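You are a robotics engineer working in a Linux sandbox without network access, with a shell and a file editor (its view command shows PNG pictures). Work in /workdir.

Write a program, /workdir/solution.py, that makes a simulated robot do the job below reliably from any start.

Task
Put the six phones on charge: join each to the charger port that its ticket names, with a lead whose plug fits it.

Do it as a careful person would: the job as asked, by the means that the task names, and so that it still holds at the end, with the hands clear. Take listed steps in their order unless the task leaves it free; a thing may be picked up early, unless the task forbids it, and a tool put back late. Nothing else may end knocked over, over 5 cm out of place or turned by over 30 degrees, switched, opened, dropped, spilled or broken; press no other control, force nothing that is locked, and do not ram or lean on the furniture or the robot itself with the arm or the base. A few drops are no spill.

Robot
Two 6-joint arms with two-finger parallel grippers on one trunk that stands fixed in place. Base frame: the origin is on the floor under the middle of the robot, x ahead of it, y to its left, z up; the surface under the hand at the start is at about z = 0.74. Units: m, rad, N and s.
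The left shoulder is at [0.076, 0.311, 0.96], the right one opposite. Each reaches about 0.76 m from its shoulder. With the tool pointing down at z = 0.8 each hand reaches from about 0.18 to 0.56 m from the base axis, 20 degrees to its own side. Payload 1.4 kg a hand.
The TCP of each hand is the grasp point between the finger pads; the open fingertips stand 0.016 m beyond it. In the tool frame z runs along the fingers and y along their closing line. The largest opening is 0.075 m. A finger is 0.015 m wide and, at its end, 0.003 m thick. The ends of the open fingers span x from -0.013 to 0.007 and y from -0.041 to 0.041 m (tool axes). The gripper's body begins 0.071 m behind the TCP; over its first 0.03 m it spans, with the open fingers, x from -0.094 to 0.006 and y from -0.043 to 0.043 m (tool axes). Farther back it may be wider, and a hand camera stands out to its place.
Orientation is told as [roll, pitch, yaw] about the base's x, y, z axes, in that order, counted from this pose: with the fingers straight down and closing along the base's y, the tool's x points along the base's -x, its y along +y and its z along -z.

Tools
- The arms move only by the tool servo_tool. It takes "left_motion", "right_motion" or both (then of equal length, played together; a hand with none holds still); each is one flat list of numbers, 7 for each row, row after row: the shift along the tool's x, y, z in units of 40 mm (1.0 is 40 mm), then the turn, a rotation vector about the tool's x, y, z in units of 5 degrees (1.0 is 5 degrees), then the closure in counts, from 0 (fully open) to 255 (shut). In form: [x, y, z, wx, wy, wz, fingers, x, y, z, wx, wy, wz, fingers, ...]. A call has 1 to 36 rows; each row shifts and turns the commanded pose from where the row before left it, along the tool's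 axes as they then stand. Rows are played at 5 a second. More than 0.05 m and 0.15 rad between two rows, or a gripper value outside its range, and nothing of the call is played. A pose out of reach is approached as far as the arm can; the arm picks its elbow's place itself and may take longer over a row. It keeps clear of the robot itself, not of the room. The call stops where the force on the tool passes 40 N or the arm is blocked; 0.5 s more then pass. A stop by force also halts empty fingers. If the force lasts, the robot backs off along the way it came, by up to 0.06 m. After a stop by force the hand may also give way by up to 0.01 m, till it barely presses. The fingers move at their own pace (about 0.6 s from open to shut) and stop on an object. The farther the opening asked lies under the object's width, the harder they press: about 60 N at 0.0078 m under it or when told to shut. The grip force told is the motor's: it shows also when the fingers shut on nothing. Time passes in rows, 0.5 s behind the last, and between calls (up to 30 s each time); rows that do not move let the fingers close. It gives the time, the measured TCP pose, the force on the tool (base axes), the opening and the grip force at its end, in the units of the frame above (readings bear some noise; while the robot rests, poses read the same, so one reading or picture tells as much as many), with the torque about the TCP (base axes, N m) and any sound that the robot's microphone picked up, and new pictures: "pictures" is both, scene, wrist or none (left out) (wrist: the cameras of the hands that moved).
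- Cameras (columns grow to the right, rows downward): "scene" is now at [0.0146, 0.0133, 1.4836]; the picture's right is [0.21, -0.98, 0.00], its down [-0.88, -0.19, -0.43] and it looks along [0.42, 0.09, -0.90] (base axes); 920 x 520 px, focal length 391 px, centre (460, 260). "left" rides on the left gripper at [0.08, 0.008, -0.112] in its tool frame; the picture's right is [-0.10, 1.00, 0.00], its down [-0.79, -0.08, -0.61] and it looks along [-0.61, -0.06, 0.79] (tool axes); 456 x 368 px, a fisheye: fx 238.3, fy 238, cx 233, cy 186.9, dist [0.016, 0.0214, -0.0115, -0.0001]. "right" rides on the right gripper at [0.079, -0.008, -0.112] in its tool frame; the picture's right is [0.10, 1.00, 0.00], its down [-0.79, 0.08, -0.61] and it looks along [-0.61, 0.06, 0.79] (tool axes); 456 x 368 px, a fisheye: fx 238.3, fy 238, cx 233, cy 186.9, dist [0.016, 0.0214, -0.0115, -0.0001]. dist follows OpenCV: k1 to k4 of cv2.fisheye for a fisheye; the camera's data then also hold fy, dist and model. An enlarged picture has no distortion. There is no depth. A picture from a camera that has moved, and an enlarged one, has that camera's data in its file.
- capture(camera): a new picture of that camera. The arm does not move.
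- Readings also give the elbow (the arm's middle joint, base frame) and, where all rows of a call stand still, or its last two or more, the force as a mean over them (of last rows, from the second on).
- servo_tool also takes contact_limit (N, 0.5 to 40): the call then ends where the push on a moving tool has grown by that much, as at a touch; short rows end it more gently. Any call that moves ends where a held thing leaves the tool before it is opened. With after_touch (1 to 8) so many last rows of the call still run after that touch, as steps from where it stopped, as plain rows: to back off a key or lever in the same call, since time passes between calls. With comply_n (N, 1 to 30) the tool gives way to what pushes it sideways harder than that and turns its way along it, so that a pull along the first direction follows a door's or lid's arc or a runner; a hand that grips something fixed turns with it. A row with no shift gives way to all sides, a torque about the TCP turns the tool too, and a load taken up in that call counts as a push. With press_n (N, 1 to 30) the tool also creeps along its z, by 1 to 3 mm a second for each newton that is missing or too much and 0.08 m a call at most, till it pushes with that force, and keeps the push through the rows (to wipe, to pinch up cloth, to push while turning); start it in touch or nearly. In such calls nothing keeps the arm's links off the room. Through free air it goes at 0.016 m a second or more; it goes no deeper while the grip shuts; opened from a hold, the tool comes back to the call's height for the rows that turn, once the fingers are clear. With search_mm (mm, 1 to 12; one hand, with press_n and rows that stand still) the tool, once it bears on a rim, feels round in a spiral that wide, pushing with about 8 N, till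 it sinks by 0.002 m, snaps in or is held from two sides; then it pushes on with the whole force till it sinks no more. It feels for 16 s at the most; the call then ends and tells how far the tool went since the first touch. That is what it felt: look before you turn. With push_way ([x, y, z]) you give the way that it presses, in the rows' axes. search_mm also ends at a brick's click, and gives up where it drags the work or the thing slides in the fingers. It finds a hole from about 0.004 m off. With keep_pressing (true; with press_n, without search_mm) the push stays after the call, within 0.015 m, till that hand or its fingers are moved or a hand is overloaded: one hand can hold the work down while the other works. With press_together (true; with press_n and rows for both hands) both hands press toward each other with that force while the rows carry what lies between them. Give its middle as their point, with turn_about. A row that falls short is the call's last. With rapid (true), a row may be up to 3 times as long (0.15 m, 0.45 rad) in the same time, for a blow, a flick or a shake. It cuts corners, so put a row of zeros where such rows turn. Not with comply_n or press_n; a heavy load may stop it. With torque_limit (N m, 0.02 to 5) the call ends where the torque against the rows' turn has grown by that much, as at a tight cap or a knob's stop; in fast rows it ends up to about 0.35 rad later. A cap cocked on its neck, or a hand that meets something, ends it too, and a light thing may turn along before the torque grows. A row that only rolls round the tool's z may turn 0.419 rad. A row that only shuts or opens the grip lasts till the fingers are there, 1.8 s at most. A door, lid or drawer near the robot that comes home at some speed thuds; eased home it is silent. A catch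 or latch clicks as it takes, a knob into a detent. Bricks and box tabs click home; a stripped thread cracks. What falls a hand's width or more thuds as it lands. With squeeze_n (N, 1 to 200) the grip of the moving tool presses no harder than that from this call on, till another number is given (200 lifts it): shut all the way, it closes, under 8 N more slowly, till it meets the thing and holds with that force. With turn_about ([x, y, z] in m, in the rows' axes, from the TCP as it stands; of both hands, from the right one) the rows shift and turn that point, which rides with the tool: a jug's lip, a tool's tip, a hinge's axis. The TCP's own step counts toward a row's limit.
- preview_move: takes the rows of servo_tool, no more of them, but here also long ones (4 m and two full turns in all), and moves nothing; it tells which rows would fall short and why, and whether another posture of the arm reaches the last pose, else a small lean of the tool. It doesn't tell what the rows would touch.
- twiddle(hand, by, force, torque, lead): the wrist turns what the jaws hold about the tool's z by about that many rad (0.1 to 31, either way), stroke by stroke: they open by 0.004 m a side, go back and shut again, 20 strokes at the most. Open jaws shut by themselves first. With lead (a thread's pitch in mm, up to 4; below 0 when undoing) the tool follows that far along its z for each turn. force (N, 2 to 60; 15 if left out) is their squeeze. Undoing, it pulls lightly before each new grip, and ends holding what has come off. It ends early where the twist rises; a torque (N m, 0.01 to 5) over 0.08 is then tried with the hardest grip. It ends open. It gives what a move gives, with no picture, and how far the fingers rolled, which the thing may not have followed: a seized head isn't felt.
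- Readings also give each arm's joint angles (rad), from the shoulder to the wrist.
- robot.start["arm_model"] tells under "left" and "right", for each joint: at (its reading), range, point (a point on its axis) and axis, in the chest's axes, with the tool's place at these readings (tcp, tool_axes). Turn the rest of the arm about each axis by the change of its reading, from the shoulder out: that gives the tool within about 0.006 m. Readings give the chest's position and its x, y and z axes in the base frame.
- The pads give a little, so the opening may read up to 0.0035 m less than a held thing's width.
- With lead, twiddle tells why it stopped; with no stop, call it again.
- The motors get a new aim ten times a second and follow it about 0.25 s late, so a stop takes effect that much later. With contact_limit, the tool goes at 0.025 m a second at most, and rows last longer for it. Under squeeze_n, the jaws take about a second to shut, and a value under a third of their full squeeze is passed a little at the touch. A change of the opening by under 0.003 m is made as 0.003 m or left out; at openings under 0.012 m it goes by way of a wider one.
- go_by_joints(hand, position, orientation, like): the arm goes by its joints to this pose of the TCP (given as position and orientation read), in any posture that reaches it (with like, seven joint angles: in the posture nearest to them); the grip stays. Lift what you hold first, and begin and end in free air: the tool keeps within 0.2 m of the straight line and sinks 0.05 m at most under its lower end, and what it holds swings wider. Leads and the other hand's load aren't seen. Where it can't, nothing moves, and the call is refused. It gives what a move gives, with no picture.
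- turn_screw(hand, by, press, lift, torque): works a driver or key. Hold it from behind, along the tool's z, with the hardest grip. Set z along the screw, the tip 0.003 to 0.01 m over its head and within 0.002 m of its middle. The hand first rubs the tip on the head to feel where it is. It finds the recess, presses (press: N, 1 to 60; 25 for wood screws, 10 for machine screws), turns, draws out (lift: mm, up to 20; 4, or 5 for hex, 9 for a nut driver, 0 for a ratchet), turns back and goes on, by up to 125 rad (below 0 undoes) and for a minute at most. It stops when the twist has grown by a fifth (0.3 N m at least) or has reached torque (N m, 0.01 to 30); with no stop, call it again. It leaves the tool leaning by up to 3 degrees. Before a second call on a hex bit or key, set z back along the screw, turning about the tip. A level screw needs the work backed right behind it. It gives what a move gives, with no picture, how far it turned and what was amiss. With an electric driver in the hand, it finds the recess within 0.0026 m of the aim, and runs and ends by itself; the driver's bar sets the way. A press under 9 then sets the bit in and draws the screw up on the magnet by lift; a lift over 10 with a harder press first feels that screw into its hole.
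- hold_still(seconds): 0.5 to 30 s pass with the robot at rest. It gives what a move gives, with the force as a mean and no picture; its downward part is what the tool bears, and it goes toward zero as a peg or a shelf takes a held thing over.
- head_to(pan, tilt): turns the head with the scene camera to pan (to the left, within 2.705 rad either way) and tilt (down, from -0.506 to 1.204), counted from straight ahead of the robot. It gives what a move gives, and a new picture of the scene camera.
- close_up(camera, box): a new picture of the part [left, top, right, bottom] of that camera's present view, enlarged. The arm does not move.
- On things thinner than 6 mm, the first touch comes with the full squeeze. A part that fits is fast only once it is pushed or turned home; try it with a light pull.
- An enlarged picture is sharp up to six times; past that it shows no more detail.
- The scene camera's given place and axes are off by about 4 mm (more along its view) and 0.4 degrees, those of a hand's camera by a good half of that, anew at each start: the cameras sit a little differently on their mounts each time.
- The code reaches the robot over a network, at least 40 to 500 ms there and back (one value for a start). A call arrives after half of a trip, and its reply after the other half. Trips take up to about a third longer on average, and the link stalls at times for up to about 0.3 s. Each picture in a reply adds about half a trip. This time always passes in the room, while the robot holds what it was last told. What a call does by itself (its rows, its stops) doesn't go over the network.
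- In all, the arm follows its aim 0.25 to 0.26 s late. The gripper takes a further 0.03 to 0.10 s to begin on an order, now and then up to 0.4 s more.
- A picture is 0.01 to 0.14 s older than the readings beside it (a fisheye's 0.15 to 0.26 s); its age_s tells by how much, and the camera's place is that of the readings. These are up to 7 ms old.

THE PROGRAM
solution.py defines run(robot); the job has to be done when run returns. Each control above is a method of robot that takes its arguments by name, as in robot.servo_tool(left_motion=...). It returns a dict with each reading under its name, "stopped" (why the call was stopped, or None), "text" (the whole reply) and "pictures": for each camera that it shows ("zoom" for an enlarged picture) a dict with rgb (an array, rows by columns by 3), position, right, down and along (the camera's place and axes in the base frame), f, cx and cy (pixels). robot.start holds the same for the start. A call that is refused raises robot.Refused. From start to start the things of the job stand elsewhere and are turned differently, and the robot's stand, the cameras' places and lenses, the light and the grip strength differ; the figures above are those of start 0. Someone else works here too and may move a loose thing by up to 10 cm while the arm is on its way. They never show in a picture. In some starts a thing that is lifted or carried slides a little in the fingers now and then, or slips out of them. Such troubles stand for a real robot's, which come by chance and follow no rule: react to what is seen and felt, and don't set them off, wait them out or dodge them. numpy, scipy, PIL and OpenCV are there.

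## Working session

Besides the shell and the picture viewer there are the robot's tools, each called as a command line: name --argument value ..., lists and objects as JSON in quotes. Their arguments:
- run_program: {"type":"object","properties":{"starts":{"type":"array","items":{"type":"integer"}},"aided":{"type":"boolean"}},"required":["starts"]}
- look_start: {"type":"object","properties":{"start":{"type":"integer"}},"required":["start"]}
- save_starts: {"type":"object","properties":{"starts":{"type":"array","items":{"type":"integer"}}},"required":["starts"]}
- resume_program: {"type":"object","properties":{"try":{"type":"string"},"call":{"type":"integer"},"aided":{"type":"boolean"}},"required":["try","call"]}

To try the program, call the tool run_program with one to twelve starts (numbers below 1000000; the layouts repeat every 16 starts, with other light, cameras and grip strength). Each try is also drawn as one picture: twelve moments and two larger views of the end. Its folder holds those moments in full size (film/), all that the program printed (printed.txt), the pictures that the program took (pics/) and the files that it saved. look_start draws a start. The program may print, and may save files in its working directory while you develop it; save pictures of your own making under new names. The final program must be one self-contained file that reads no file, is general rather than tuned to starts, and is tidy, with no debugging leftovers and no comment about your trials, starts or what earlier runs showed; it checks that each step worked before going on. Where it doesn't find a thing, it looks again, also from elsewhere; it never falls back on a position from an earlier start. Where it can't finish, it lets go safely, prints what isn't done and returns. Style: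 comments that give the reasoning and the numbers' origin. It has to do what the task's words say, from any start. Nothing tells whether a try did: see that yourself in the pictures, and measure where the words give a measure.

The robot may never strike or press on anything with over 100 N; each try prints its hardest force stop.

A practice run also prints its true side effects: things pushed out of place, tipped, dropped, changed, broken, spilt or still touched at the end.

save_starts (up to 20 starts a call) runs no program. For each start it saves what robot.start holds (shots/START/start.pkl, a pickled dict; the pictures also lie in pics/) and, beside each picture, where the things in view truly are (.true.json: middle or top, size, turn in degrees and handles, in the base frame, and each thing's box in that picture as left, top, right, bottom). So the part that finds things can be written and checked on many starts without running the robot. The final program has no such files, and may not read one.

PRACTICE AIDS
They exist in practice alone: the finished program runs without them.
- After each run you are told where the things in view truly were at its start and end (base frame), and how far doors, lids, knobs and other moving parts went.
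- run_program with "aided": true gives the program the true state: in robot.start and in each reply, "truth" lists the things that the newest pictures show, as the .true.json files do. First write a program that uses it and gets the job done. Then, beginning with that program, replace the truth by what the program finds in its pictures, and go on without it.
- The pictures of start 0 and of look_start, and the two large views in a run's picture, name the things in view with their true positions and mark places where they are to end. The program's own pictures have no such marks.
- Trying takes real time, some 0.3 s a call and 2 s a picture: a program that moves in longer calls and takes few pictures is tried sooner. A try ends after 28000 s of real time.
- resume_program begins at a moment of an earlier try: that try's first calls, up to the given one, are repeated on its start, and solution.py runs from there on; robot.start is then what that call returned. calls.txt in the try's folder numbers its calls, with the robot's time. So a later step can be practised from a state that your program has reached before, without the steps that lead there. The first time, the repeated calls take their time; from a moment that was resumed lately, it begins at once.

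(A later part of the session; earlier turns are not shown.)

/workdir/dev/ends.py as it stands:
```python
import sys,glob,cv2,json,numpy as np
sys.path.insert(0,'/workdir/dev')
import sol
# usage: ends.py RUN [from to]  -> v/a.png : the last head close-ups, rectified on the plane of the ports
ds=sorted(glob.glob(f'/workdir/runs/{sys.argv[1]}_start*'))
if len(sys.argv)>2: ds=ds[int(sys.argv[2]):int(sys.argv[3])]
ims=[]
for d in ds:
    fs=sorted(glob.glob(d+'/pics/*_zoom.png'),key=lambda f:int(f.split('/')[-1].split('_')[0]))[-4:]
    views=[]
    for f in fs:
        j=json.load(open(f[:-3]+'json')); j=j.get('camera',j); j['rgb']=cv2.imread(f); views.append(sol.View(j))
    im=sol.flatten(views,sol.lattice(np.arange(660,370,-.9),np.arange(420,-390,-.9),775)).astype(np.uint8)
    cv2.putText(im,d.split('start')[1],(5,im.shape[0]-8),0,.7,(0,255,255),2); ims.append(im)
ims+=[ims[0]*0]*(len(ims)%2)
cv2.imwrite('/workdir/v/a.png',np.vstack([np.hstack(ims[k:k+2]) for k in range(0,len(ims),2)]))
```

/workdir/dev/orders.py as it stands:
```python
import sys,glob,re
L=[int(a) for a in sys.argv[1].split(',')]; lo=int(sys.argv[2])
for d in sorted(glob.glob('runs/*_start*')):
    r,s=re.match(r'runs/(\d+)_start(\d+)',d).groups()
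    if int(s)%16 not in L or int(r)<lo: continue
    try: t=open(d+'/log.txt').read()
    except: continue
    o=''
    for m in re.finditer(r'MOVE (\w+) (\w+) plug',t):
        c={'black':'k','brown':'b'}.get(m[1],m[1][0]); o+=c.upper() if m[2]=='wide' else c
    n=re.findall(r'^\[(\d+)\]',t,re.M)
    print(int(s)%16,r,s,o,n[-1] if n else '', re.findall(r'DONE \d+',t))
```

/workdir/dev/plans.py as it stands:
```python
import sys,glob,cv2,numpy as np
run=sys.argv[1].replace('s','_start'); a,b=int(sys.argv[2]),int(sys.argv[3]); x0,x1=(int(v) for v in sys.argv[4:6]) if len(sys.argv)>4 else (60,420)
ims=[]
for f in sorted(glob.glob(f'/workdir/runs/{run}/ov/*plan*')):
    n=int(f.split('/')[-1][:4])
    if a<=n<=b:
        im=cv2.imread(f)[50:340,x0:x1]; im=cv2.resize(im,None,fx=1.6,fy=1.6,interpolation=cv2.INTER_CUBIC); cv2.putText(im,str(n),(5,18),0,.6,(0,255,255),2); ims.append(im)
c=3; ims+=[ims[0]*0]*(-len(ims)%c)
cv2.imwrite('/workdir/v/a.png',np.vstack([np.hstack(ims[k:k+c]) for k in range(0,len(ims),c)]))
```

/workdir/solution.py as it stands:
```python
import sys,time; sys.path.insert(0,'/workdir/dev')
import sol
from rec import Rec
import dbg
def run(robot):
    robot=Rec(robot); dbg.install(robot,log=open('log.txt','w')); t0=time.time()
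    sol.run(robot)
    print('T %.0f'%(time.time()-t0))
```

run_program --starts '[529,545,561,577,521,537,526,542,519,506,508,527]'

```text
start 529: the program ran to its end; ended at 911 s after 506 calls; force stops 0; side effects: none; picture: runs/081_start529/film.png
truly, at the start (base frame, m): white lead middle [0.309, 0.044, 0.742]; white wide plug middle [0.45, 0.021, 0.744], turned -108.0 degrees; white small plug middle [0.438, -0.019, 0.744], turned -108.0 degrees; black lead middle [0.308, 0.218, 0.742]; black wide plug middle [0.422, 0.305, 0.745], turned -64.0 degrees; black pin plug middle [0.446, 0.27, 0.744], turned -62.0 degrees; yellow lead middle [0.32, -0.236, 0.743]; yellow wide plug middle [0.461, -0.241, 0.744], turned -98.0 degrees; yellow small plug middle [0.458, -0.283, 0.744], turned -100.0 degrees; teal lead middle [0.297, 0.246, 0.743]; teal wide plug middle [0.438, 0.21, 0.745], turned -115.0 degrees; teal small plug middle [0.417, 0.169, 0.744], turned -111.0 degrees; pink lead middle [0.365, 0.107, 0.743]; pink wide plug middle [0.494, 0.176, 0.744], turned -94.0 degrees; pink small plug middle [0.492, 0.134, 0.744], turned -94.0 degrees; brown lead middle [0.295, -0.193, 0.742]
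truly, at the end (base frame, m): white lead middle [0.406, -0.023, 0.751]; white wide plug middle [0.53, 0.105, 0.772], turned -90.0 degrees; white small plug middle [0.531, -0.146, 0.772], turned -90.0 degrees; black lead middle [0.435, 0.14, 0.752]; black wide plug middle [0.53, 0.003, 0.772], turned -90.0 degrees; black pin plug middle [0.535, 0.272, 0.772], turned -90.0 degrees; yellow lead middle [0.404, -0.137, 0.752]; yellow wide plug middle [0.531, -0.031, 0.772], turned -90.0 degrees; yellow small plug middle [0.531, -0.234, 0.772], turned -90.0 degrees; teal lead middle [0.44, 0.203, 0.755]; teal wide plug middle [0.531, 0.071, 0.772], turned -90.0 degrees; teal small plug middle [0.531, 0.359, 0.772], turned -89.0 degrees; pink lead middle [0.428, 0.085, 0.755]; pink wide plug middle [0.53, -0.065, 0.772], turned -91.0 degrees; pink small plug middle [0.531, 0.186, 0.772], turned -90.0 degrees; brown lead middle [0.43, -0.142, 0.756]
T 628

start 545: the program ran to its end; ended at 982 s after 614 calls; force stops 0; side effects: none; picture: runs/081_start545/film.png
truly, at the start (base frame, m): white lead middle [0.309, 0.044, 0.742]; white wide plug middle [0.45, 0.021, 0.744], turned -108.0 degrees; white small plug middle [0.438, -0.019, 0.744], turned -108.0 degrees; black lead middle [0.308, 0.218, 0.742]; black wide plug middle [0.422, 0.305, 0.745], turned -64.0 degrees; black pin plug middle [0.446, 0.27, 0.744], turned -62.0 degrees; yellow lead middle [0.32, -0.236, 0.743]; yellow wide plug middle [0.461, -0.241, 0.744], turned -98.0 degrees; yellow small plug middle [0.458, -0.283, 0.744], turned -100.0 degrees; teal lead middle [0.297, 0.246, 0.743]; teal wide plug middle [0.438, 0.21, 0.745], turned -115.0 degrees; teal small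 plug middle [0.417, 0.169, 0.744], turned -111.0 degrees; pink lead middle [0.365, 0.107, 0.743]; pink wide plug middle [0.494, 0.176, 0.744], turned -94.0 degrees; pink small plug middle [0.492, 0.134, 0.744], turned -94.0 degrees; brown lead middle [0.295, -0.193, 0.742]
truly, at the end (base frame, m): white lead middle [0.406, -0.026, 0.75]; white wide plug middle [0.531, 0.105, 0.772], turned -90.0 degrees; white small plug middle [0.531, -0.146, 0.772], turned -90.0 degrees; black lead middle [0.428, 0.135, 0.756]; black wide plug middle [0.53, 0.003, 0.772], turned -90.0 degrees; black pin plug middle [0.535, 0.272, 0.772], turned -90.0 degrees; yellow lead middle [0.404, -0.136, 0.751]; yellow wide plug middle [0.53, -0.031, 0.772], turned -90.0 degrees; yellow small plug middle [0.531, -0.234, 0.772], turned -90.0 degrees; teal lead middle [0.428, 0.216, 0.754]; teal wide plug middle [0.531, 0.071, 0.772], turned -90.0 degrees; teal small plug middle [0.531, 0.36, 0.772], turned -90.0 degrees; pink lead middle [0.428, 0.056, 0.753]; pink wide plug middle [0.53, -0.065, 0.772], turned -90.0 degrees; pink small plug middle [0.531, 0.186, 0.772], turned -90.0 degrees; brown lead middle [0.429, -0.141, 0.756]
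T 724

start 561: the program ran to its end; ended at 2220 s after 1503 calls; force stops 0; side effects: none; picture: runs/081_start561/film.png
truly, at the start (base frame, m): white lead middle [0.309, 0.044, 0.742]; white wide plug middle [0.45, 0.021, 0.744], turned -108.0 degrees; white small plug middle [0.438, -0.019, 0.744], turned -108.0 degrees; black lead middle [0.308, 0.218, 0.742]; black wide plug middle [0.422, 0.305, 0.745], turned -64.0 degrees; black pin plug middle [0.446, 0.27, 0.744], turned -62.0 degrees; yellow lead middle [0.32, -0.236, 0.743]; yellow wide plug middle [0.461, -0.241, 0.744], turned -98.0 degrees; yellow small plug middle [0.458, -0.283, 0.744], turned -100.0 degrees; teal lead middle [0.297, 0.246, 0.743]; teal wide plug middle [0.438, 0.21, 0.745], turned -115.0 degrees; teal small plug middle [0.417, 0.169, 0.744], turned -111.0 degrees; pink lead middle [0.365, 0.107, 0.743]; pink wide plug middle [0.494, 0.176, 0.744], turned -94.0 degrees; pink small plug middle [0.492, 0.134, 0.744], turned -94.0 degrees; brown lead middle [0.295, -0.193, 0.742]
truly, at the end (base frame, m): white lead middle [0.41, -0.026, 0.75]; white wide plug middle [0.53, 0.105, 0.772], turned -89.0 degrees; white small plug middle [0.531, -0.146, 0.772], turned -91.0 degrees; black lead middle [0.431, 0.148, 0.759]; black wide plug middle [0.53, 0.004, 0.772], turned -92.0 degrees; black pin plug middle [0.535, 0.271, 0.772], turned -90.0 degrees; yellow lead middle [0.399, -0.132, 0.752]; yellow wide plug middle [0.531, -0.031, 0.772], turned -90.0 degrees; yellow small plug middle [0.531, -0.234, 0.772], turned -90.0 degrees; teal lead middle [0.451, 0.243, 0.756]; teal wide plug middle [0.531, 0.071, 0.772], turned -90.0 degrees; teal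 small plug middle [0.531, 0.36, 0.772], turned -90.0 degrees; pink lead middle [0.432, 0.058, 0.752]; pink wide plug middle [0.53, -0.065, 0.772], turned -91.0 degrees; pink small plug middle [0.531, 0.186, 0.772], turned -89.0 degrees; brown lead middle [0.43, -0.144, 0.756]
T 1623

start 577: the program ran to its end; ended at 766 s after 539 calls; force stops 0; side effects: none; picture: runs/081_start577/film.png
truly, at the start (base frame, m): white lead middle [0.309, 0.044, 0.742]; white wide plug middle [0.45, 0.021, 0.744], turned -108.0 degrees; white small plug middle [0.438, -0.019, 0.744], turned -108.0 degrees; black lead middle [0.308, 0.218, 0.742]; black wide plug middle [0.422, 0.305, 0.745], turned -64.0 degrees; black pin plug middle [0.446, 0.27, 0.744], turned -62.0 degrees; yellow lead middle [0.32, -0.236, 0.743]; yellow wide plug middle [0.461, -0.241, 0.744], turned -98.0 degrees; yellow small plug middle [0.458, -0.283, 0.744], turned -100.0 degrees; teal lead middle [0.297, 0.246, 0.743]; teal wide plug middle [0.438, 0.21, 0.745], turned -115.0 degrees; teal small plug middle [0.417, 0.169, 0.744], turned -111.0 degrees; pink lead middle [0.365, 0.107, 0.743]; pink wide plug middle [0.494, 0.176, 0.744], turned -94.0 degrees; pink small plug middle [0.492, 0.134, 0.744], turned -94.0 degrees; brown lead middle [0.295, -0.193, 0.742]
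truly, at the end (base frame, m): white lead middle [0.406, -0.023, 0.751]; white wide plug middle [0.531, 0.105, 0.772], turned -90.0 degrees; white small plug middle [0.531, -0.146, 0.772], turned -90.0 degrees; black lead middle [0.422, 0.135, 0.76]; black wide plug middle [0.53, 0.003, 0.772], turned -90.0 degrees; black pin plug middle [0.535, 0.272, 0.772], turned 77.0 degrees; yellow lead middle [0.403, -0.136, 0.751]; yellow wide plug middle [0.53, -0.031, 0.772], turned -90.0 degrees; yellow small plug middle [0.531, -0.234, 0.772], turned -90.0 degrees; teal lead middle [0.428, 0.218, 0.755]; teal wide plug middle [0.53, 0.071, 0.772], turned -90.0 degrees; teal small plug middle [0.531, 0.36, 0.772], turned -90.0 degrees; pink lead middle [0.427, 0.056, 0.753]; pink wide plug middle [0.53, -0.065, 0.772], turned -90.0 degrees; pink small plug middle [0.532, 0.186, 0.772], turned -90.0 degrees; brown lead middle [0.429, -0.141, 0.756]
T 615

start 521: the program ran to its end; ended at 838 s after 578 calls; force stops 0; side effects: none; picture: runs/081_start521/film.png
truly, at the start (base frame, m): white lead middle [0.313, -0.098, 0.743]; white wide plug middle [0.433, -0.012, 0.744], turned -61.0 degrees; white small plug middle [0.448, -0.06, 0.744], turned -63.0 degrees; black lead middle [0.365, 0.314, 0.742]; black wide plug middle [0.492, 0.289, 0.744], turned -89.0 degrees; black pin plug middle [0.498, 0.247, 0.744], turned -89.0 degrees; yellow lead middle [0.369, -0.37, 0.742]; yellow wide plug middle [0.486, -0.287, 0.744], turned -63.0 degrees; yellow small plug middle [0.505, -0.325, 0.744], turned -63.0 degrees; teal lead middle [0.301, 0.261, 0.742]; teal wide plug middle [0.443, 0.248, 0.744], turned -104.0 degrees; teal small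 plug middle [0.434, 0.207, 0.744], turned -104.0 degrees; pink lead middle [0.345, 0.031, 0.742]; pink wide plug middle [0.454, 0.122, 0.744], turned -59.0 degrees; pink small plug middle [0.478, 0.087, 0.744], turned -59.0 degrees; brown lead middle [0.339, -0.085, 0.743]
truly, at the end (base frame, m): white lead middle [0.417, -0.043, 0.752]; white wide plug middle [0.531, 0.105, 0.772], turned -90.0 degrees; white small plug middle [0.531, -0.145, 0.772], turned -90.0 degrees; black lead middle [0.443, 0.142, 0.754]; black wide plug middle [0.531, 0.003, 0.772], turned -90.0 degrees; black pin plug middle [0.535, 0.272, 0.772], turned -90.0 degrees; yellow lead middle [0.423, -0.14, 0.755]; yellow wide plug middle [0.53, -0.031, 0.772], turned -90.0 degrees; yellow small plug middle [0.531, -0.233, 0.772], turned -90.0 degrees; teal lead middle [0.429, 0.211, 0.753]; teal wide plug middle [0.531, 0.071, 0.772], turned -90.0 degrees; teal small plug middle [0.531, 0.359, 0.772], turned -90.0 degrees; pink lead middle [0.423, 0.062, 0.753]; pink wide plug middle [0.53, -0.065, 0.772], turned -90.0 degrees; pink small plug middle [0.531, 0.186, 0.772], turned -90.0 degrees; brown lead middle [0.433, -0.129, 0.754]
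T 680

start 537: the program ran to its end; ended at 1260 s after 734 calls; force stops 0; side effects: none; picture: runs/081_start537/film.png
truly, at the start (base frame, m): white lead middle [0.313, -0.098, 0.743]; white wide plug middle [0.433, -0.012, 0.744], turned -61.0 degrees; white small plug middle [0.448, -0.06, 0.744], turned -63.0 degrees; black lead middle [0.365, 0.314, 0.742]; black wide plug middle [0.492, 0.289, 0.744], turned -89.0 degrees; black pin plug middle [0.498, 0.247, 0.744], turned -89.0 degrees; yellow lead middle [0.369, -0.37, 0.742]; yellow wide plug middle [0.486, -0.287, 0.744], turned -63.0 degrees; yellow small plug middle [0.505, -0.325, 0.744], turned -63.0 degrees; teal lead middle [0.301, 0.261, 0.742]; teal wide plug middle [0.443, 0.248, 0.744], turned -104.0 degrees; teal small plug middle [0.434, 0.207, 0.744], turned -104.0 degrees; pink lead middle [0.345, 0.031, 0.742]; pink wide plug middle [0.454, 0.122, 0.744], turned -59.0 degrees; pink small plug middle [0.478, 0.087, 0.744], turned -59.0 degrees; brown lead middle [0.339, -0.085, 0.743]
truly, at the end (base frame, m): white lead middle [0.432, -0.06, 0.753]; white wide plug middle [0.53, 0.105, 0.772], turned -90.0 degrees; white small plug middle [0.532, -0.146, 0.772], turned -90.0 degrees; black lead middle [0.444, 0.141, 0.754]; black wide plug middle [0.531, 0.003, 0.772], turned -90.0 degrees; black pin plug middle [0.535, 0.272, 0.772], turned -90.0 degrees; yellow lead middle [0.422, -0.14, 0.755]; yellow wide plug middle [0.531, -0.031, 0.772], turned -90.0 degrees; yellow small plug middle [0.531, -0.234, 0.772], turned -90.0 degrees; teal lead middle [0.43, 0.216, 0.754]; teal wide plug middle [0.53, 0.071, 0.772], turned -90.0 degrees; teal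 small plug middle [0.531, 0.36, 0.772], turned -90.0 degrees; pink lead middle [0.424, 0.062, 0.752]; pink wide plug middle [0.53, -0.065, 0.772], turned -90.0 degrees; pink small plug middle [0.532, 0.186, 0.772], turned -90.0 degrees; brown lead middle [0.432, -0.131, 0.754]
T 924

start 526: the program ran to its end; ended at 790 s after 563 calls; force stops 0; side effects: none; picture: runs/081_start526/film.png
truly, at the start (base frame, m): white lead middle [0.277, -0.007, 0.742]; white wide plug middle [0.417, 0.018, 0.744], turned -88.0 degrees; white small plug middle [0.42, -0.024, 0.744], turned -88.0 degrees; black lead middle [0.276, 0.271, 0.743]; black wide plug middle [0.409, 0.336, 0.744], turned -76.0 degrees; black pin plug middle [0.415, 0.294, 0.744], turned -70.0 degrees; yellow lead middle [0.328, -0.378, 0.742]; yellow wide plug middle [0.428, -0.276, 0.744], turned -53.0 degrees; yellow small plug middle [0.454, -0.309, 0.744], turned -53.0 degrees; teal lead middle [0.31, 0.264, 0.743]; teal wide plug middle [0.435, 0.197, 0.744], turned -123.0 degrees; teal small plug middle [0.411, 0.162, 0.744], turned -128.0 degrees; pink lead middle [0.361, 0.067, 0.742]; pink wide plug middle [0.5, 0.038, 0.744], turned -110.0 degrees; pink small plug middle [0.486, -0.002, 0.744], turned -110.0 degrees; brown lead middle [0.312, -0.179, 0.742]
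truly, at the end (base frame, m): white lead middle [0.406, -0.022, 0.751]; white wide plug middle [0.531, 0.105, 0.772], turned -90.0 degrees; white small plug middle [0.532, -0.146, 0.772], turned -90.0 degrees; black lead middle [0.457, 0.138, 0.766]; black wide plug middle [0.53, 0.003, 0.772], turned -91.0 degrees; black pin plug middle [0.535, 0.272, 0.772], turned -91.0 degrees; yellow lead middle [0.399, -0.129, 0.753]; yellow wide plug middle [0.531, -0.031, 0.772], turned -90.0 degrees; yellow small plug middle [0.531, -0.234, 0.772], turned -90.0 degrees; teal lead middle [0.463, 0.193, 0.765]; teal wide plug middle [0.531, 0.071, 0.772], turned -90.0 degrees; teal small plug middle [0.531, 0.359, 0.772], turned -88.0 degrees; pink lead middle [0.423, 0.064, 0.751]; pink wide plug middle [0.53, -0.065, 0.772], turned -92.0 degrees; pink small plug middle [0.531, 0.186, 0.772], turned -90.0 degrees; brown lead middle [0.43, -0.141, 0.753]
T 655

start 542: the program ran to its end; ended at 875 s after 584 calls; force stops 0; side effects: none; picture: runs/081_start542/film.png
truly, at the start (base frame, m): white lead middle [0.277, -0.007, 0.742]; white wide plug middle [0.417, 0.018, 0.744], turned -88.0 degrees; white small plug middle [0.42, -0.024, 0.744], turned -88.0 degrees; black lead middle [0.276, 0.271, 0.743]; black wide plug middle [0.409, 0.336, 0.744], turned -76.0 degrees; black pin plug middle [0.415, 0.294, 0.744], turned -70.0 degrees; yellow lead middle [0.328, -0.378, 0.742]; yellow wide plug middle [0.428, -0.276, 0.744], turned -53.0 degrees; yellow small plug middle [0.454, -0.309, 0.744], turned -53.0 degrees; teal lead middle [0.31, 0.264, 0.743]; teal wide plug middle [0.435, 0.197, 0.744], turned -123.0 degrees; teal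 small plug middle [0.411, 0.162, 0.744], turned -128.0 degrees; pink lead middle [0.361, 0.067, 0.742]; pink wide plug middle [0.5, 0.038, 0.744], turned -110.0 degrees; pink small plug middle [0.486, -0.002, 0.744], turned -110.0 degrees; brown lead middle [0.312, -0.179, 0.742]
truly, at the end (base frame, m): white lead middle [0.406, -0.022, 0.752]; white wide plug middle [0.531, 0.105, 0.772], turned -90.0 degrees; white small plug middle [0.531, -0.146, 0.772], turned -90.0 degrees; black lead middle [0.457, 0.138, 0.765]; black wide plug middle [0.531, 0.003, 0.772], turned -90.0 degrees; black pin plug middle [0.535, 0.272, 0.772], turned -91.0 degrees; yellow lead middle [0.399, -0.13, 0.753]; yellow wide plug middle [0.531, -0.031, 0.772], turned -90.0 degrees; yellow small plug middle [0.532, -0.234, 0.772], turned -90.0 degrees; teal lead middle [0.463, 0.194, 0.765]; teal wide plug middle [0.53, 0.071, 0.772], turned -90.0 degrees; teal small plug middle [0.531, 0.359, 0.772], turned -89.0 degrees; pink lead middle [0.426, 0.064, 0.751]; pink wide plug middle [0.53, -0.065, 0.772], turned -90.0 degrees; pink small plug middle [0.532, 0.185, 0.772], turned -90.0 degrees; brown lead middle [0.431, -0.141, 0.753]
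T 682

start 519: the program ran to its end; ended at 720 s after 496 calls; force stops 0; side effects: none; picture: runs/081_start519/film.png
truly, at the start (base frame, m): white lead middle [0.324, 0.064, 0.744]; white wide plug middle [0.455, 0.006, 0.744], turned -122.0 degrees; white small plug middle [0.433, -0.029, 0.744], turned -123.0 degrees; black lead middle [0.297, 0.249, 0.742]; black wide plug middle [0.414, 0.332, 0.744], turned -63.0 degrees; black pin plug middle [0.437, 0.297, 0.744], turned -63.0 degrees; yellow lead middle [0.317, -0.173, 0.743]; yellow wide plug middle [0.458, -0.207, 0.744], turned -112.0 degrees; yellow small plug middle [0.437, -0.247, 0.744], turned -108.0 degrees; teal lead middle [0.367, 0.109, 0.743]; teal wide plug middle [0.487, 0.187, 0.744], turned -67.0 degrees; teal small plug middle [0.505, 0.15, 0.744], turned -67.0 degrees; pink lead middle [0.311, 0.1, 0.745]; pink wide plug middle [0.447, 0.146, 0.744], turned -79.0 degrees; pink small plug middle [0.454, 0.104, 0.744], turned -78.0 degrees; brown lead middle [0.304, -0.196, 0.743]
truly, at the end (base frame, m): white lead middle [0.446, -0.009, 0.757]; white wide plug middle [0.531, 0.105, 0.772], turned -90.0 degrees; white small plug middle [0.531, -0.145, 0.772], turned -90.0 degrees; black lead middle [0.423, 0.131, 0.756]; black wide plug middle [0.53, 0.003, 0.772], turned -90.0 degrees; black pin plug middle [0.535, 0.271, 0.772], turned -89.0 degrees; yellow lead middle [0.4, -0.134, 0.751]; yellow wide plug middle [0.531, -0.031, 0.772], turned -90.0 degrees; yellow small plug middle [0.532, -0.234, 0.772], turned -90.0 degrees; teal lead middle [0.465, 0.17, 0.754]; teal wide plug middle [0.531, 0.071, 0.772], turned -90.0 degrees; teal small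 plug middle [0.531, 0.359, 0.772], turned -89.0 degrees; pink lead middle [0.435, 0.056, 0.758]; pink wide plug middle [0.53, -0.065, 0.772], turned -90.0 degrees; pink small plug middle [0.532, 0.185, 0.772], turned -90.0 degrees; brown lead middle [0.43, -0.142, 0.753]
T 620

start 506: the program ran to its end; ended at 1153 s after 695 calls; force stops 0; side effects: none; picture: runs/081_start506/film.png
truly, at the start (base frame, m): white lead middle [0.346, 0.031, 0.743]; white wide plug middle [0.493, 0.008, 0.744], turned -97.0 degrees; white small plug middle [0.471, -0.022, 0.744], turned -103.0 degrees; black lead middle [0.35, 0.378, 0.742]; black wide plug middle [0.482, 0.322, 0.744], turned -121.0 degrees; black pin plug middle [0.464, 0.284, 0.744], turned -121.0 degrees; yellow lead middle [0.373, -0.31, 0.742]; yellow wide plug middle [0.505, -0.253, 0.744], turned -75.0 degrees; yellow small plug middle [0.516, -0.294, 0.744], turned -75.0 degrees; teal lead middle [0.278, 0.238, 0.742]; teal wide plug middle [0.412, 0.188, 0.744], turned -119.0 degrees; teal small plug middle [0.392, 0.151, 0.744], turned -119.0 degrees; pink lead middle [0.354, 0.07, 0.743]; pink wide plug middle [0.495, 0.093, 0.744], turned -89.0 degrees; pink small plug middle [0.497, 0.052, 0.744], turned -92.0 degrees; brown lead middle [0.356, -0.227, 0.742]
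truly, at the end (base frame, m): white lead middle [0.415, -0.008, 0.751]; white wide plug middle [0.531, 0.105, 0.772], turned -90.0 degrees; white small plug middle [0.531, -0.146, 0.772], turned -90.0 degrees; black lead middle [0.428, 0.136, 0.752]; black wide plug middle [0.53, 0.003, 0.772], turned -90.0 degrees; black pin plug middle [0.535, 0.272, 0.772], turned -90.0 degrees; yellow lead middle [0.401, -0.146, 0.751]; yellow wide plug middle [0.531, -0.031, 0.772], turned -90.0 degrees; yellow small plug middle [0.531, -0.234, 0.772], turned -90.0 degrees; teal lead middle [0.435, 0.214, 0.755]; teal wide plug middle [0.53, 0.071, 0.772], turned -90.0 degrees; teal small plug middle [0.532, 0.36, 0.772], turned -90.0 degrees; pink lead middle [0.431, 0.061, 0.753]; pink wide plug middle [0.53, -0.065, 0.772], turned -90.0 degrees; pink small plug middle [0.531, 0.185, 0.772], turned -89.0 degrees; brown lead middle [0.429, -0.143, 0.755]
T 857

start 508: the program ran to its end; ended at 781 s after 544 calls; force stops 0; side effects: none; picture: runs/081_start508/film.png
truly, at the start (base frame, m): white lead middle [0.379, -0.156, 0.743]; white wide plug middle [0.505, -0.099, 0.744], turned -72.0 degrees; white small plug middle [0.519, -0.139, 0.744], turned -72.0 degrees; black lead middle [0.33, 0.277, 0.742]; black wide plug middle [0.461, 0.33, 0.744], turned -77.0 degrees; black pin plug middle [0.478, 0.292, 0.744], turned -76.0 degrees; yellow lead middle [0.368, -0.276, 0.742]; yellow wide plug middle [0.487, -0.196, 0.744], turned -65.0 degrees; yellow small plug middle [0.506, -0.234, 0.744], turned -65.0 degrees; teal lead middle [0.335, 0.224, 0.743]; teal wide plug middle [0.477, 0.209, 0.744], turned -104.0 degrees; teal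 small plug middle [0.468, 0.168, 0.744], turned -105.0 degrees; pink lead middle [0.344, 0.103, 0.742]; pink wide plug middle [0.486, 0.116, 0.744], turned -93.0 degrees; pink small plug middle [0.485, 0.074, 0.744], turned -93.0 degrees; brown lead middle [0.293, -0.069, 0.742]
truly, at the end (base frame, m): white lead middle [0.404, -0.017, 0.752]; white wide plug middle [0.531, 0.105, 0.772], turned -90.0 degrees; white small plug middle [0.531, -0.145, 0.772], turned -90.0 degrees; black lead middle [0.419, 0.15, 0.759]; black wide plug middle [0.531, 0.003, 0.772], turned -90.0 degrees; black pin plug middle [0.535, 0.272, 0.772], turned -90.0 degrees; yellow lead middle [0.402, -0.135, 0.75]; yellow wide plug middle [0.531, -0.031, 0.772], turned -90.0 degrees; yellow small plug middle [0.531, -0.234, 0.772], turned -90.0 degrees; teal lead middle [0.434, 0.216, 0.755]; teal wide plug middle [0.531, 0.071, 0.772], turned -90.0 degrees; teal small plug middle [0.531, 0.36, 0.772], turned -90.0 degrees; pink lead middle [0.423, 0.06, 0.751]; pink wide plug middle [0.53, -0.065, 0.772], turned -91.0 degrees; pink small plug middle [0.531, 0.186, 0.772], turned -90.0 degrees; brown lead middle [0.429, -0.144, 0.755]
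T 635

start 527: the program ran to its end; ended at 797 s after 504 calls; force stops 0; side effects: none; picture: runs/081_start527/film.png
truly, at the start (base frame, m): white lead middle [0.301, 0.007, 0.743]; white wide plug middle [0.446, 0.004, 0.744], turned -97.0 degrees; white small plug middle [0.435, -0.032, 0.744], turned -90.0 degrees; black lead middle [0.355, 0.33, 0.742]; black wide plug middle [0.498, 0.341, 0.744], turned -94.0 degrees; black pin plug middle [0.499, 0.298, 0.744], turned -94.0 degrees; yellow lead middle [0.295, -0.348, 0.742]; yellow wide plug middle [0.401, -0.251, 0.744], turned -56.0 degrees; yellow small plug middle [0.425, -0.286, 0.744], turned -56.0 degrees; teal lead middle [0.313, 0.243, 0.742]; teal wide plug middle [0.456, 0.228, 0.744], turned -104.0 degrees; teal small plug middle [0.446, 0.187, 0.744], turned -105.0 degrees; pink lead middle [0.312, 0.041, 0.742]; pink wide plug middle [0.445, 0.104, 0.744], turned -67.0 degrees; pink small plug middle [0.45, 0.06, 0.744], turned -69.0 degrees; brown lead middle [0.308, -0.181, 0.742]
truly, at the end (base frame, m): white lead middle [0.406, -0.008, 0.75]; white wide plug middle [0.531, 0.105, 0.772], turned -90.0 degrees; white small plug middle [0.531, -0.146, 0.772], turned -90.0 degrees; black lead middle [0.429, 0.135, 0.753]; black wide plug middle [0.531, 0.003, 0.772], turned -90.0 degrees; black pin plug middle [0.535, 0.272, 0.772], turned -90.0 degrees; yellow lead middle [0.399, -0.13, 0.752]; yellow wide plug middle [0.531, -0.031, 0.772], turned -90.0 degrees; yellow small plug middle [0.531, -0.234, 0.771], turned -90.0 degrees; teal lead middle [0.43, 0.216, 0.755]; teal wide plug middle [0.531, 0.071, 0.772], turned -90.0 degrees; teal small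 plug middle [0.532, 0.36, 0.772], turned -90.0 degrees; pink lead middle [0.426, 0.062, 0.755]; pink wide plug middle [0.53, -0.065, 0.772], turned -91.0 degrees; pink small plug middle [0.532, 0.186, 0.772], turned -90.0 degrees; brown lead middle [0.43, -0.142, 0.753]
T 578
```

```bash
cd /workdir && python3 dev/final.py solution.py && python3 dev/ends.py 081 && python3 dev/orders.py 1,7,9,10,12,14,15 81 | cut -c1-100; grep -E 'MOVE|SETBACK|NOTE (tow [lr]|lost|regrip|shove|lowered)|heard.*(pop|thud)' runs/081_start561/log.txt | awk -F'[][]' '$2>=380' | cut -c1-130
```

```text
2004 lines
10 081 506 wpPWWKTtttttkYybB 695 ['DONE 12']
12 081 508 PtpTWWwbBBYykK 544 ['DONE 12']
7 081 519 WwBYybtPTpKk 496 ['DONE 12']
9 081 521 pWybwBBwPYTtKkk 578 ['DONE 12']
14 081 526 PpwWWWBYbytTKkk 563 ['DONE 12']
15 081 527 PWpwBYbyKtTk 504 ['DONE 12']
1 081 529 WwPpYBybTtKk 506 ['DONE 12']
9 081 537 pWybBBwwwPYKttTk 734 ['DONE 12']
14 081 542 PpwWWWBYbytTKkkk 584 ['DONE 12']
1 081 545 WwPpYBybtTKKKKKk 614 ['DONE 12']
1 081 561 PptTWwKKKKkkkkkkYybBkkTkkkkkkkkkkkkkkkkkkkkkkkk 1503 ['DONE 12']
1 081 577 WwPpYBybtTKKKk 539 ['DONE 12']
[396] MOVE black pin plug [-119.   95.] -10 phone 2 from the left ['l', 'r'] q0.84 land -27 slide 40 room 5  
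[414] SETBACK the arm was held back
[421] MOVE black pin plug [-122.   94.] -27 phone 2 from the left ['l'] q1.04 land -42 slide 74 room 2  
[421] NOTE tow left [-174.  164.] [-42. -15.] 3 
[437] MOVE black pin plug [-121.   93.] -26 phone 2 from the left ['l'] q1.19 land 0 slide 37 room -2  
[453] SETBACK the arm was held back
[460] MOVE black pin plug [-122.   86.] -28 phone 2 from the left ['l', 'r'] q1.02 land 0 slide 37 room -2  
[460] NOTE tow left [-180.  151.] [-41. -19.] 3 
[485] MOVE black pin plug [-131.   97.] -30 phone 2 from the left ['l'] q1.16 land -3 slide 40 room -2  
[503] SETBACK the arm was held back
[519] MOVE black pin plug [-163.  137.] 97 phone 2 from the left ['l', 'r'] q1.04 land 0 slide 35 room -2  HOLD0/-28
[528] SETBACK the fingers closed on something else than the black pin plug
[536] MOVE yellow wide plug [ -84. -259.] -8 charger port 5 ['r'] q1.50 land 0 slide 0 room 7  
[571] MOVE yellow small plug [ -85. -301.] -11 phone 5 from the left ['r'] q1.48 land 0 slide 0 room 7  
[610] MOVE brown pin plug [-105. -185.] 18 phone 6 from the left ['r'] q1.48 land 0 slide 0 room 7  
[644] MOVE brown wide plug [-122. -151.] 16 charger port 3 ['r'] q1.50 land 0 slide 12 room 7  
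[679] MOVE black pin plug [-158.   85.] -58 phone 2 from the left ['l'] q1.02 land 0 slide 0 room 6  
[679] NOTE tow left [-191.  163.] [  2. -45.] 5 DANGLE
[695] MOVE black pin plug [-138.   95.] -24 phone 2 from the left ['l', 'r'] q1.03 land 0 slide 37 room -2  
[695] NOTE tow right [-167.  119.] [-41.  69.] -13 
[704] heard pop
[704] SETBACK the arm was held back
[711] NOTE lost charger port 2 teal wide plug
[711] MOVE teal wide plug [-67.  78.] -21 charger port 2 ['l'] q1.26 land -24 slide 48 room 0  
[769] MOVE black pin plug [-147.  106.] 129 phone 2 from the left ['r'] q1.03 land 9 slide 26 room -1  
[775] SETBACK the black pin plug is not where it was seen
[800] MOVE black pin plug [-241.   36.] -124 phone 2 from the left ['l'] q0.94 land 0 slide 13 room 3  
[800] NOTE tow left [-220.   60.] [47. 65.] -6 DANGLE
[834] MOVE black pin plug [-230.   75.] -142 phone 2 from the left ['l'] q1.34 land -12 slide 0 room 7  HOLD0/14
[838] SETBACK the black pin plug is not where it was seen
[863] MOVE black pin plug [-230.   75.] -141 phone 2 from the left ['l'] q1.22 land 0 slide 0 room 3  HOLD0/14
[867] SETBACK the black pin plug is not where it was seen
[892] MOVE black pin plug [-230.   75.] -141 phone 2 from the left ['l'] q1.11 land -12 slide 0 room 7  HOLD0/14
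[892] NOTE tow left [-205.   95.] [63. 50.] -5 DANGLE
[917] MOVE black pin plug [-151.  127.] 28 phone 2 from the left ['l', 'r'] q1.02 land 0 slide 30 room 1  
[927] SETBACK the fingers closed on something else than the black pin plug
[953] MOVE black pin plug [-222.   85.] -156 phone 2 from the left ['l'] q1.01 land 21 slide 0 room 2  HOLD0/28
[957] SETBACK the black pin plug is not where it was seen
[982] MOVE black pin plug [-222.   86.] -154 phone 2 from the left ['l'] q0.90 land 0 slide 0 room 1  HOLD0/14
[982] NOTE tow left [-204.  100.] [24. 76.] -5 DANGLE
[1016] MOVE black pin plug [-222.  100.] -129 phone 2 from the left ['l'] q0.97 land 0 slide 0 room 7  
[1020] SETBACK the black pin plug is not where it was seen
[1045] MOVE black pin plug [-139.  177.] 33 phone 2 from the left ['l', 'r'] q0.95 land 0 slide 0 room -2  
[1049] SETBACK the black pin plug is not where it was seen
[1074] MOVE black pin plug [-139.  177.] 33 phone 2 from the left ['l'] q0.83 land 21 slide 0 room 7  
[1078] SETBACK the black pin plug is not where it was seen
[1103] MOVE black pin plug [-98. 113.] 58 phone 2 from the left ['l', 'r'] q0.93 land 0 slide 37 room -2  
[1107] SETBACK the black pin plug is not where it was seen
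[1132] MOVE black pin plug [-222.  100.] -129 phone 2 from the left ['l'] q0.86 land 0 slide 0 room 7  
[1136] SETBACK the black pin plug is not where it was seen
[1161] MOVE black pin plug [-150.  133.] 23 phone 2 from the left ['l', 'r'] q0.81 land 0 slide 37 room -2  
[1165] SETBACK the black pin plug is not where it was seen
[1190] MOVE black pin plug [-110.  108.] -36 phone 2 from the left ['l'] q0.86 land 0 slide 37 room -2  
[1194] SETBACK the black pin plug is not where it was seen
[1219] MOVE black pin plug [-130.   76.] -81 phone 2 from the left ['l'] q0.80 land 0 slide 25 room -1  
[1223] SETBACK the black pin plug is not where it was seen
[1248] MOVE black pin plug [-208.  116.] -131 phone 2 from the left ['l'] q0.80 land 0 slide 13 room 7  HOLD0/14
[1248] NOTE tow left [-182.  131.] [ 39. -22.] -14 DANGLE
[1282] MOVE black pin plug [-147.  167.] 31 phone 2 from the left ['l', 'r'] q0.98 land 0 slide 0 room -2  
[1282] NOTE tow left [-179.  124.] [-38. -24.] 10 
[1290] SETBACK the fingers did not close on one cord
[1315] MOVE black pin plug [-147.  168.] 32 phone 2 from the left ['l', 'r'] q1.08 land 21 slide 0 room 7  
[1319] SETBACK the black pin plug is not where it was seen
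[1344] MOVE black pin plug [-148.  168.] 33 phone 2 from the left ['l', 'r'] q0.94 land 0 slide 0 room -2  
[1344] NOTE tow left [-149.   39.] [ 6. 45.] -23 DANGLE
[1378] MOVE black pin plug [-152.  167.] 38 phone 2 from the left ['l', 'r'] q0.96 land 21 slide 0 room 7  
[1378] NOTE tow right [-190.  116.] [-39. -22.] 8 
[1412] MOVE black pin plug [-123.   81.] -63 phone 2 from the left ['l'] q0.96 land 0 slide 37 room -2  
[1416] SETBACK the black pin plug is not where it was seen
[1441] MOVE black pin plug [-164.  164.] 49 phone 2 from the left ['l', 'r'] q0.91 land -42 slide 44 room 2  
[1445] SETBACK the black pin plug is not where it was seen
[1470] MOVE black pin plug [-124.   79.] -51 phone 2 from the left ['l'] q0.85 land 0 slide 24 room -2  
```

View /workdir/v/a.png

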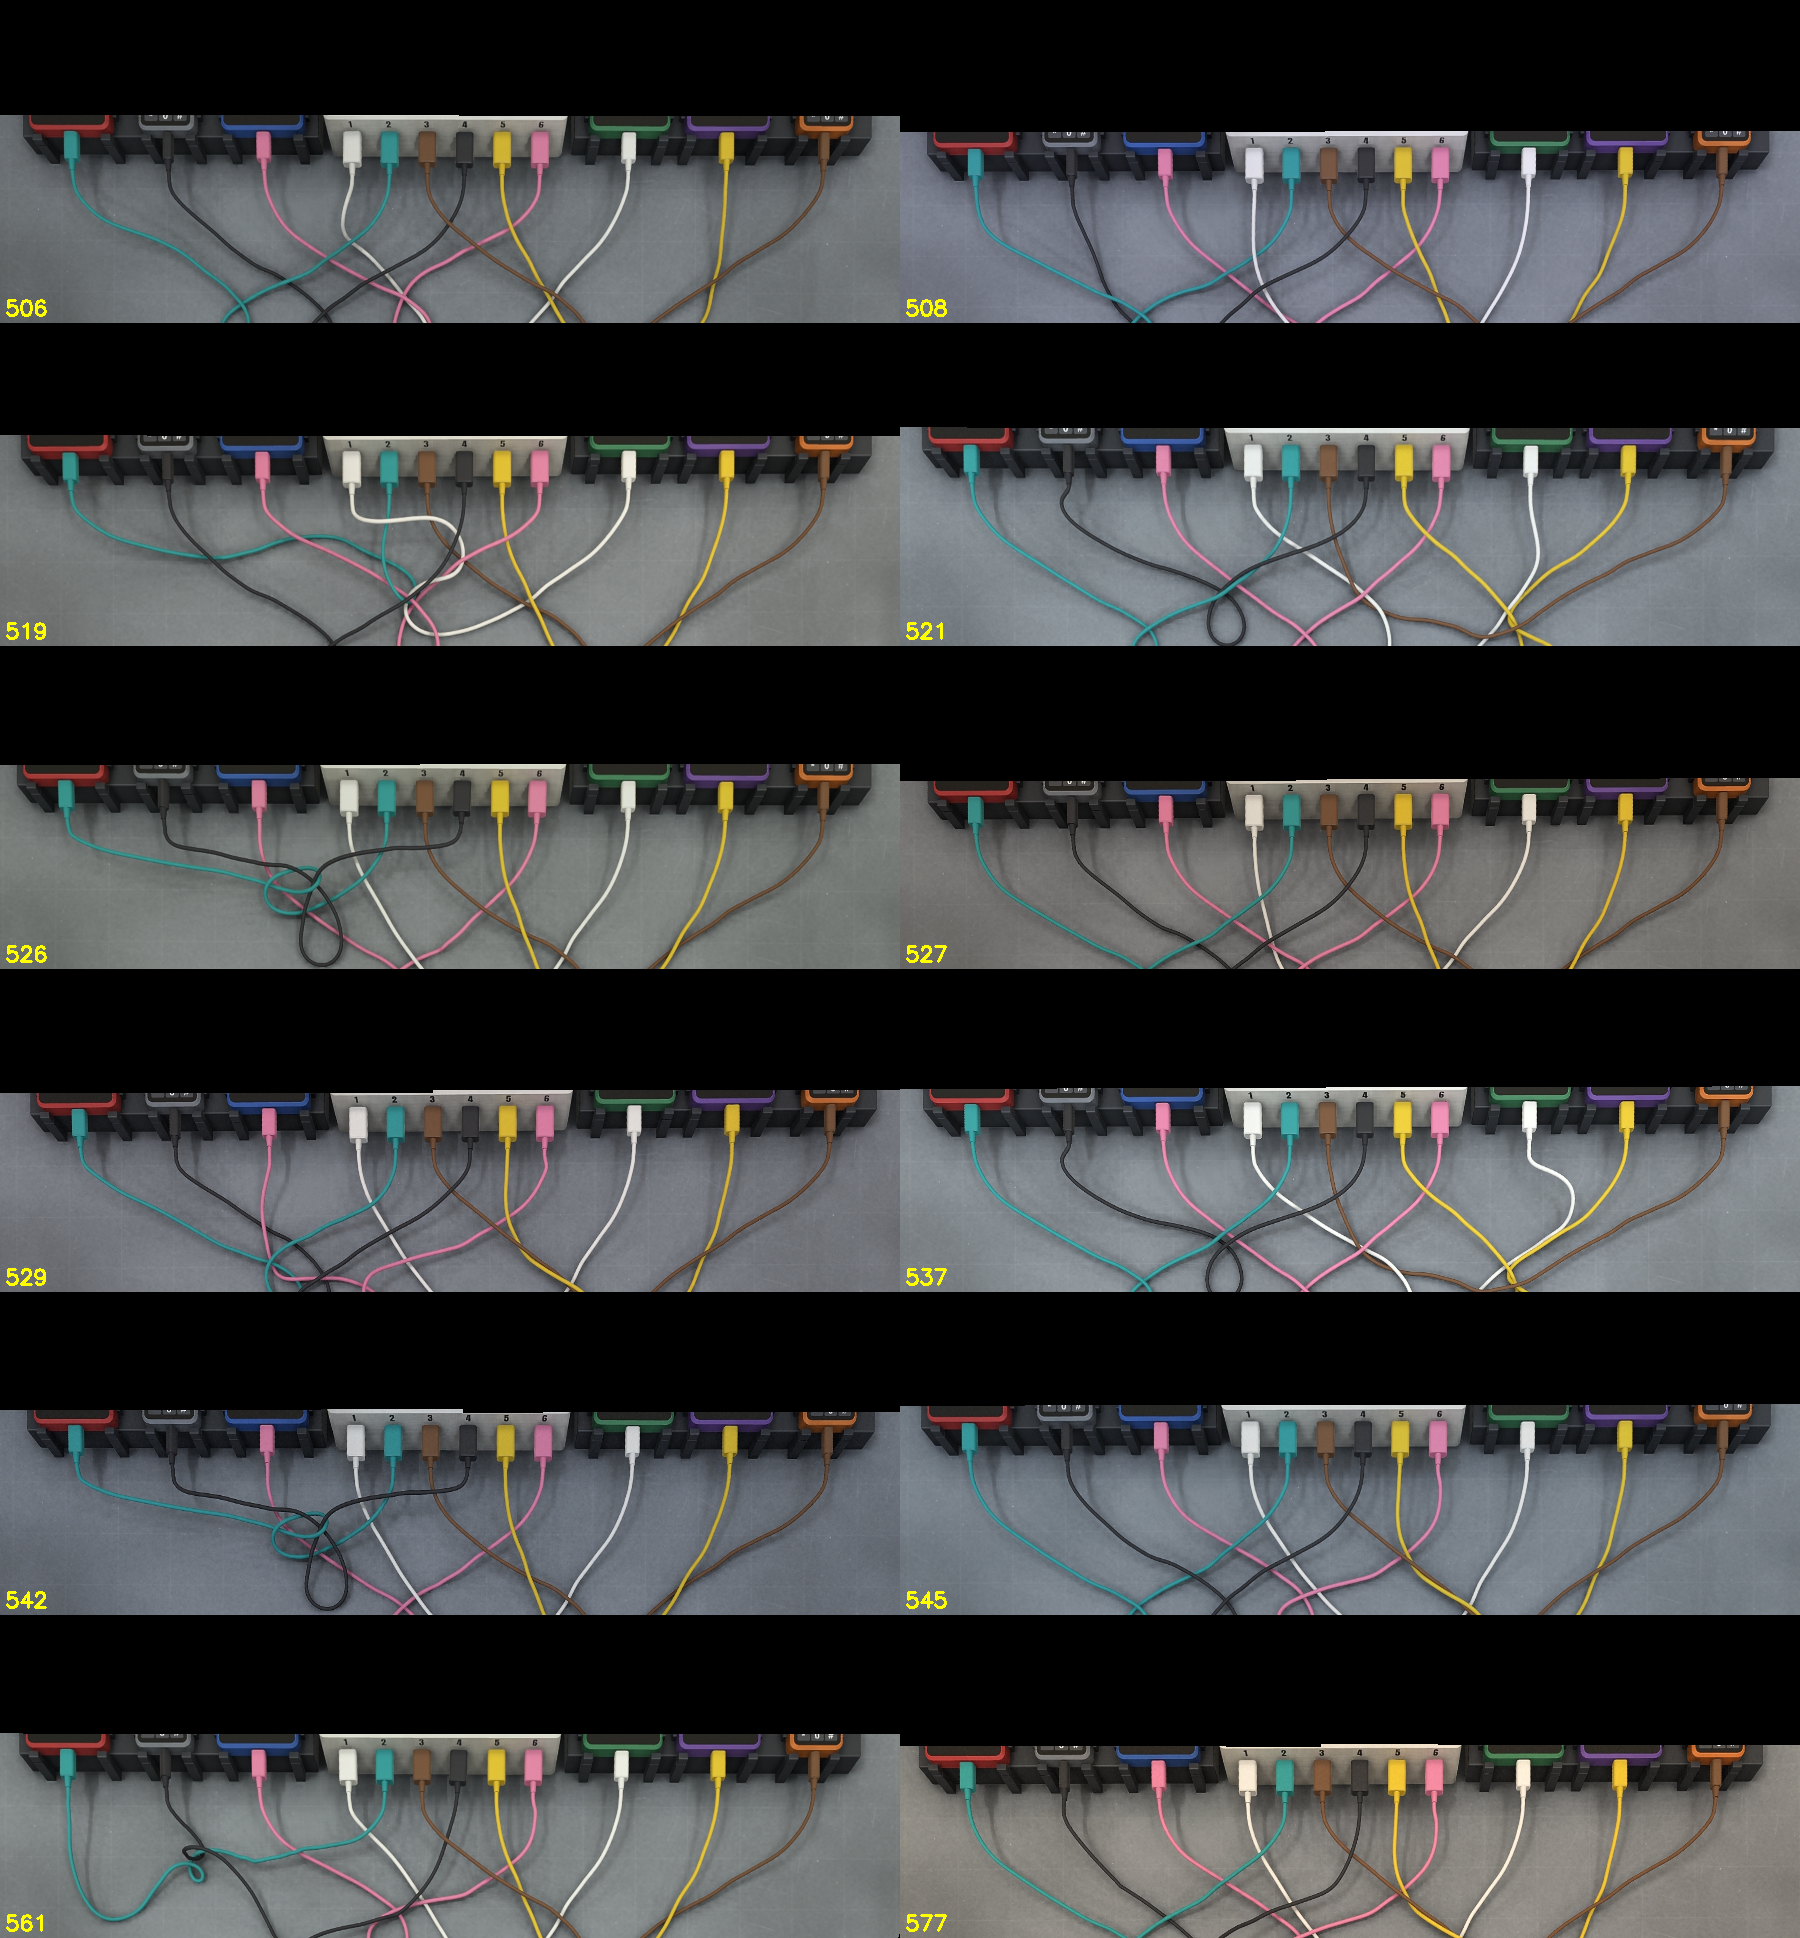

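```bash
cd /workdir && sed -i 's/\[50:340,x0:x1\]/[70:330,x0:x1]/; s/^c=3;/c=4;/' dev/plans.py && python3 dev/plans.py 081s561 300 1030 190 470
```

```text
(no output)
```

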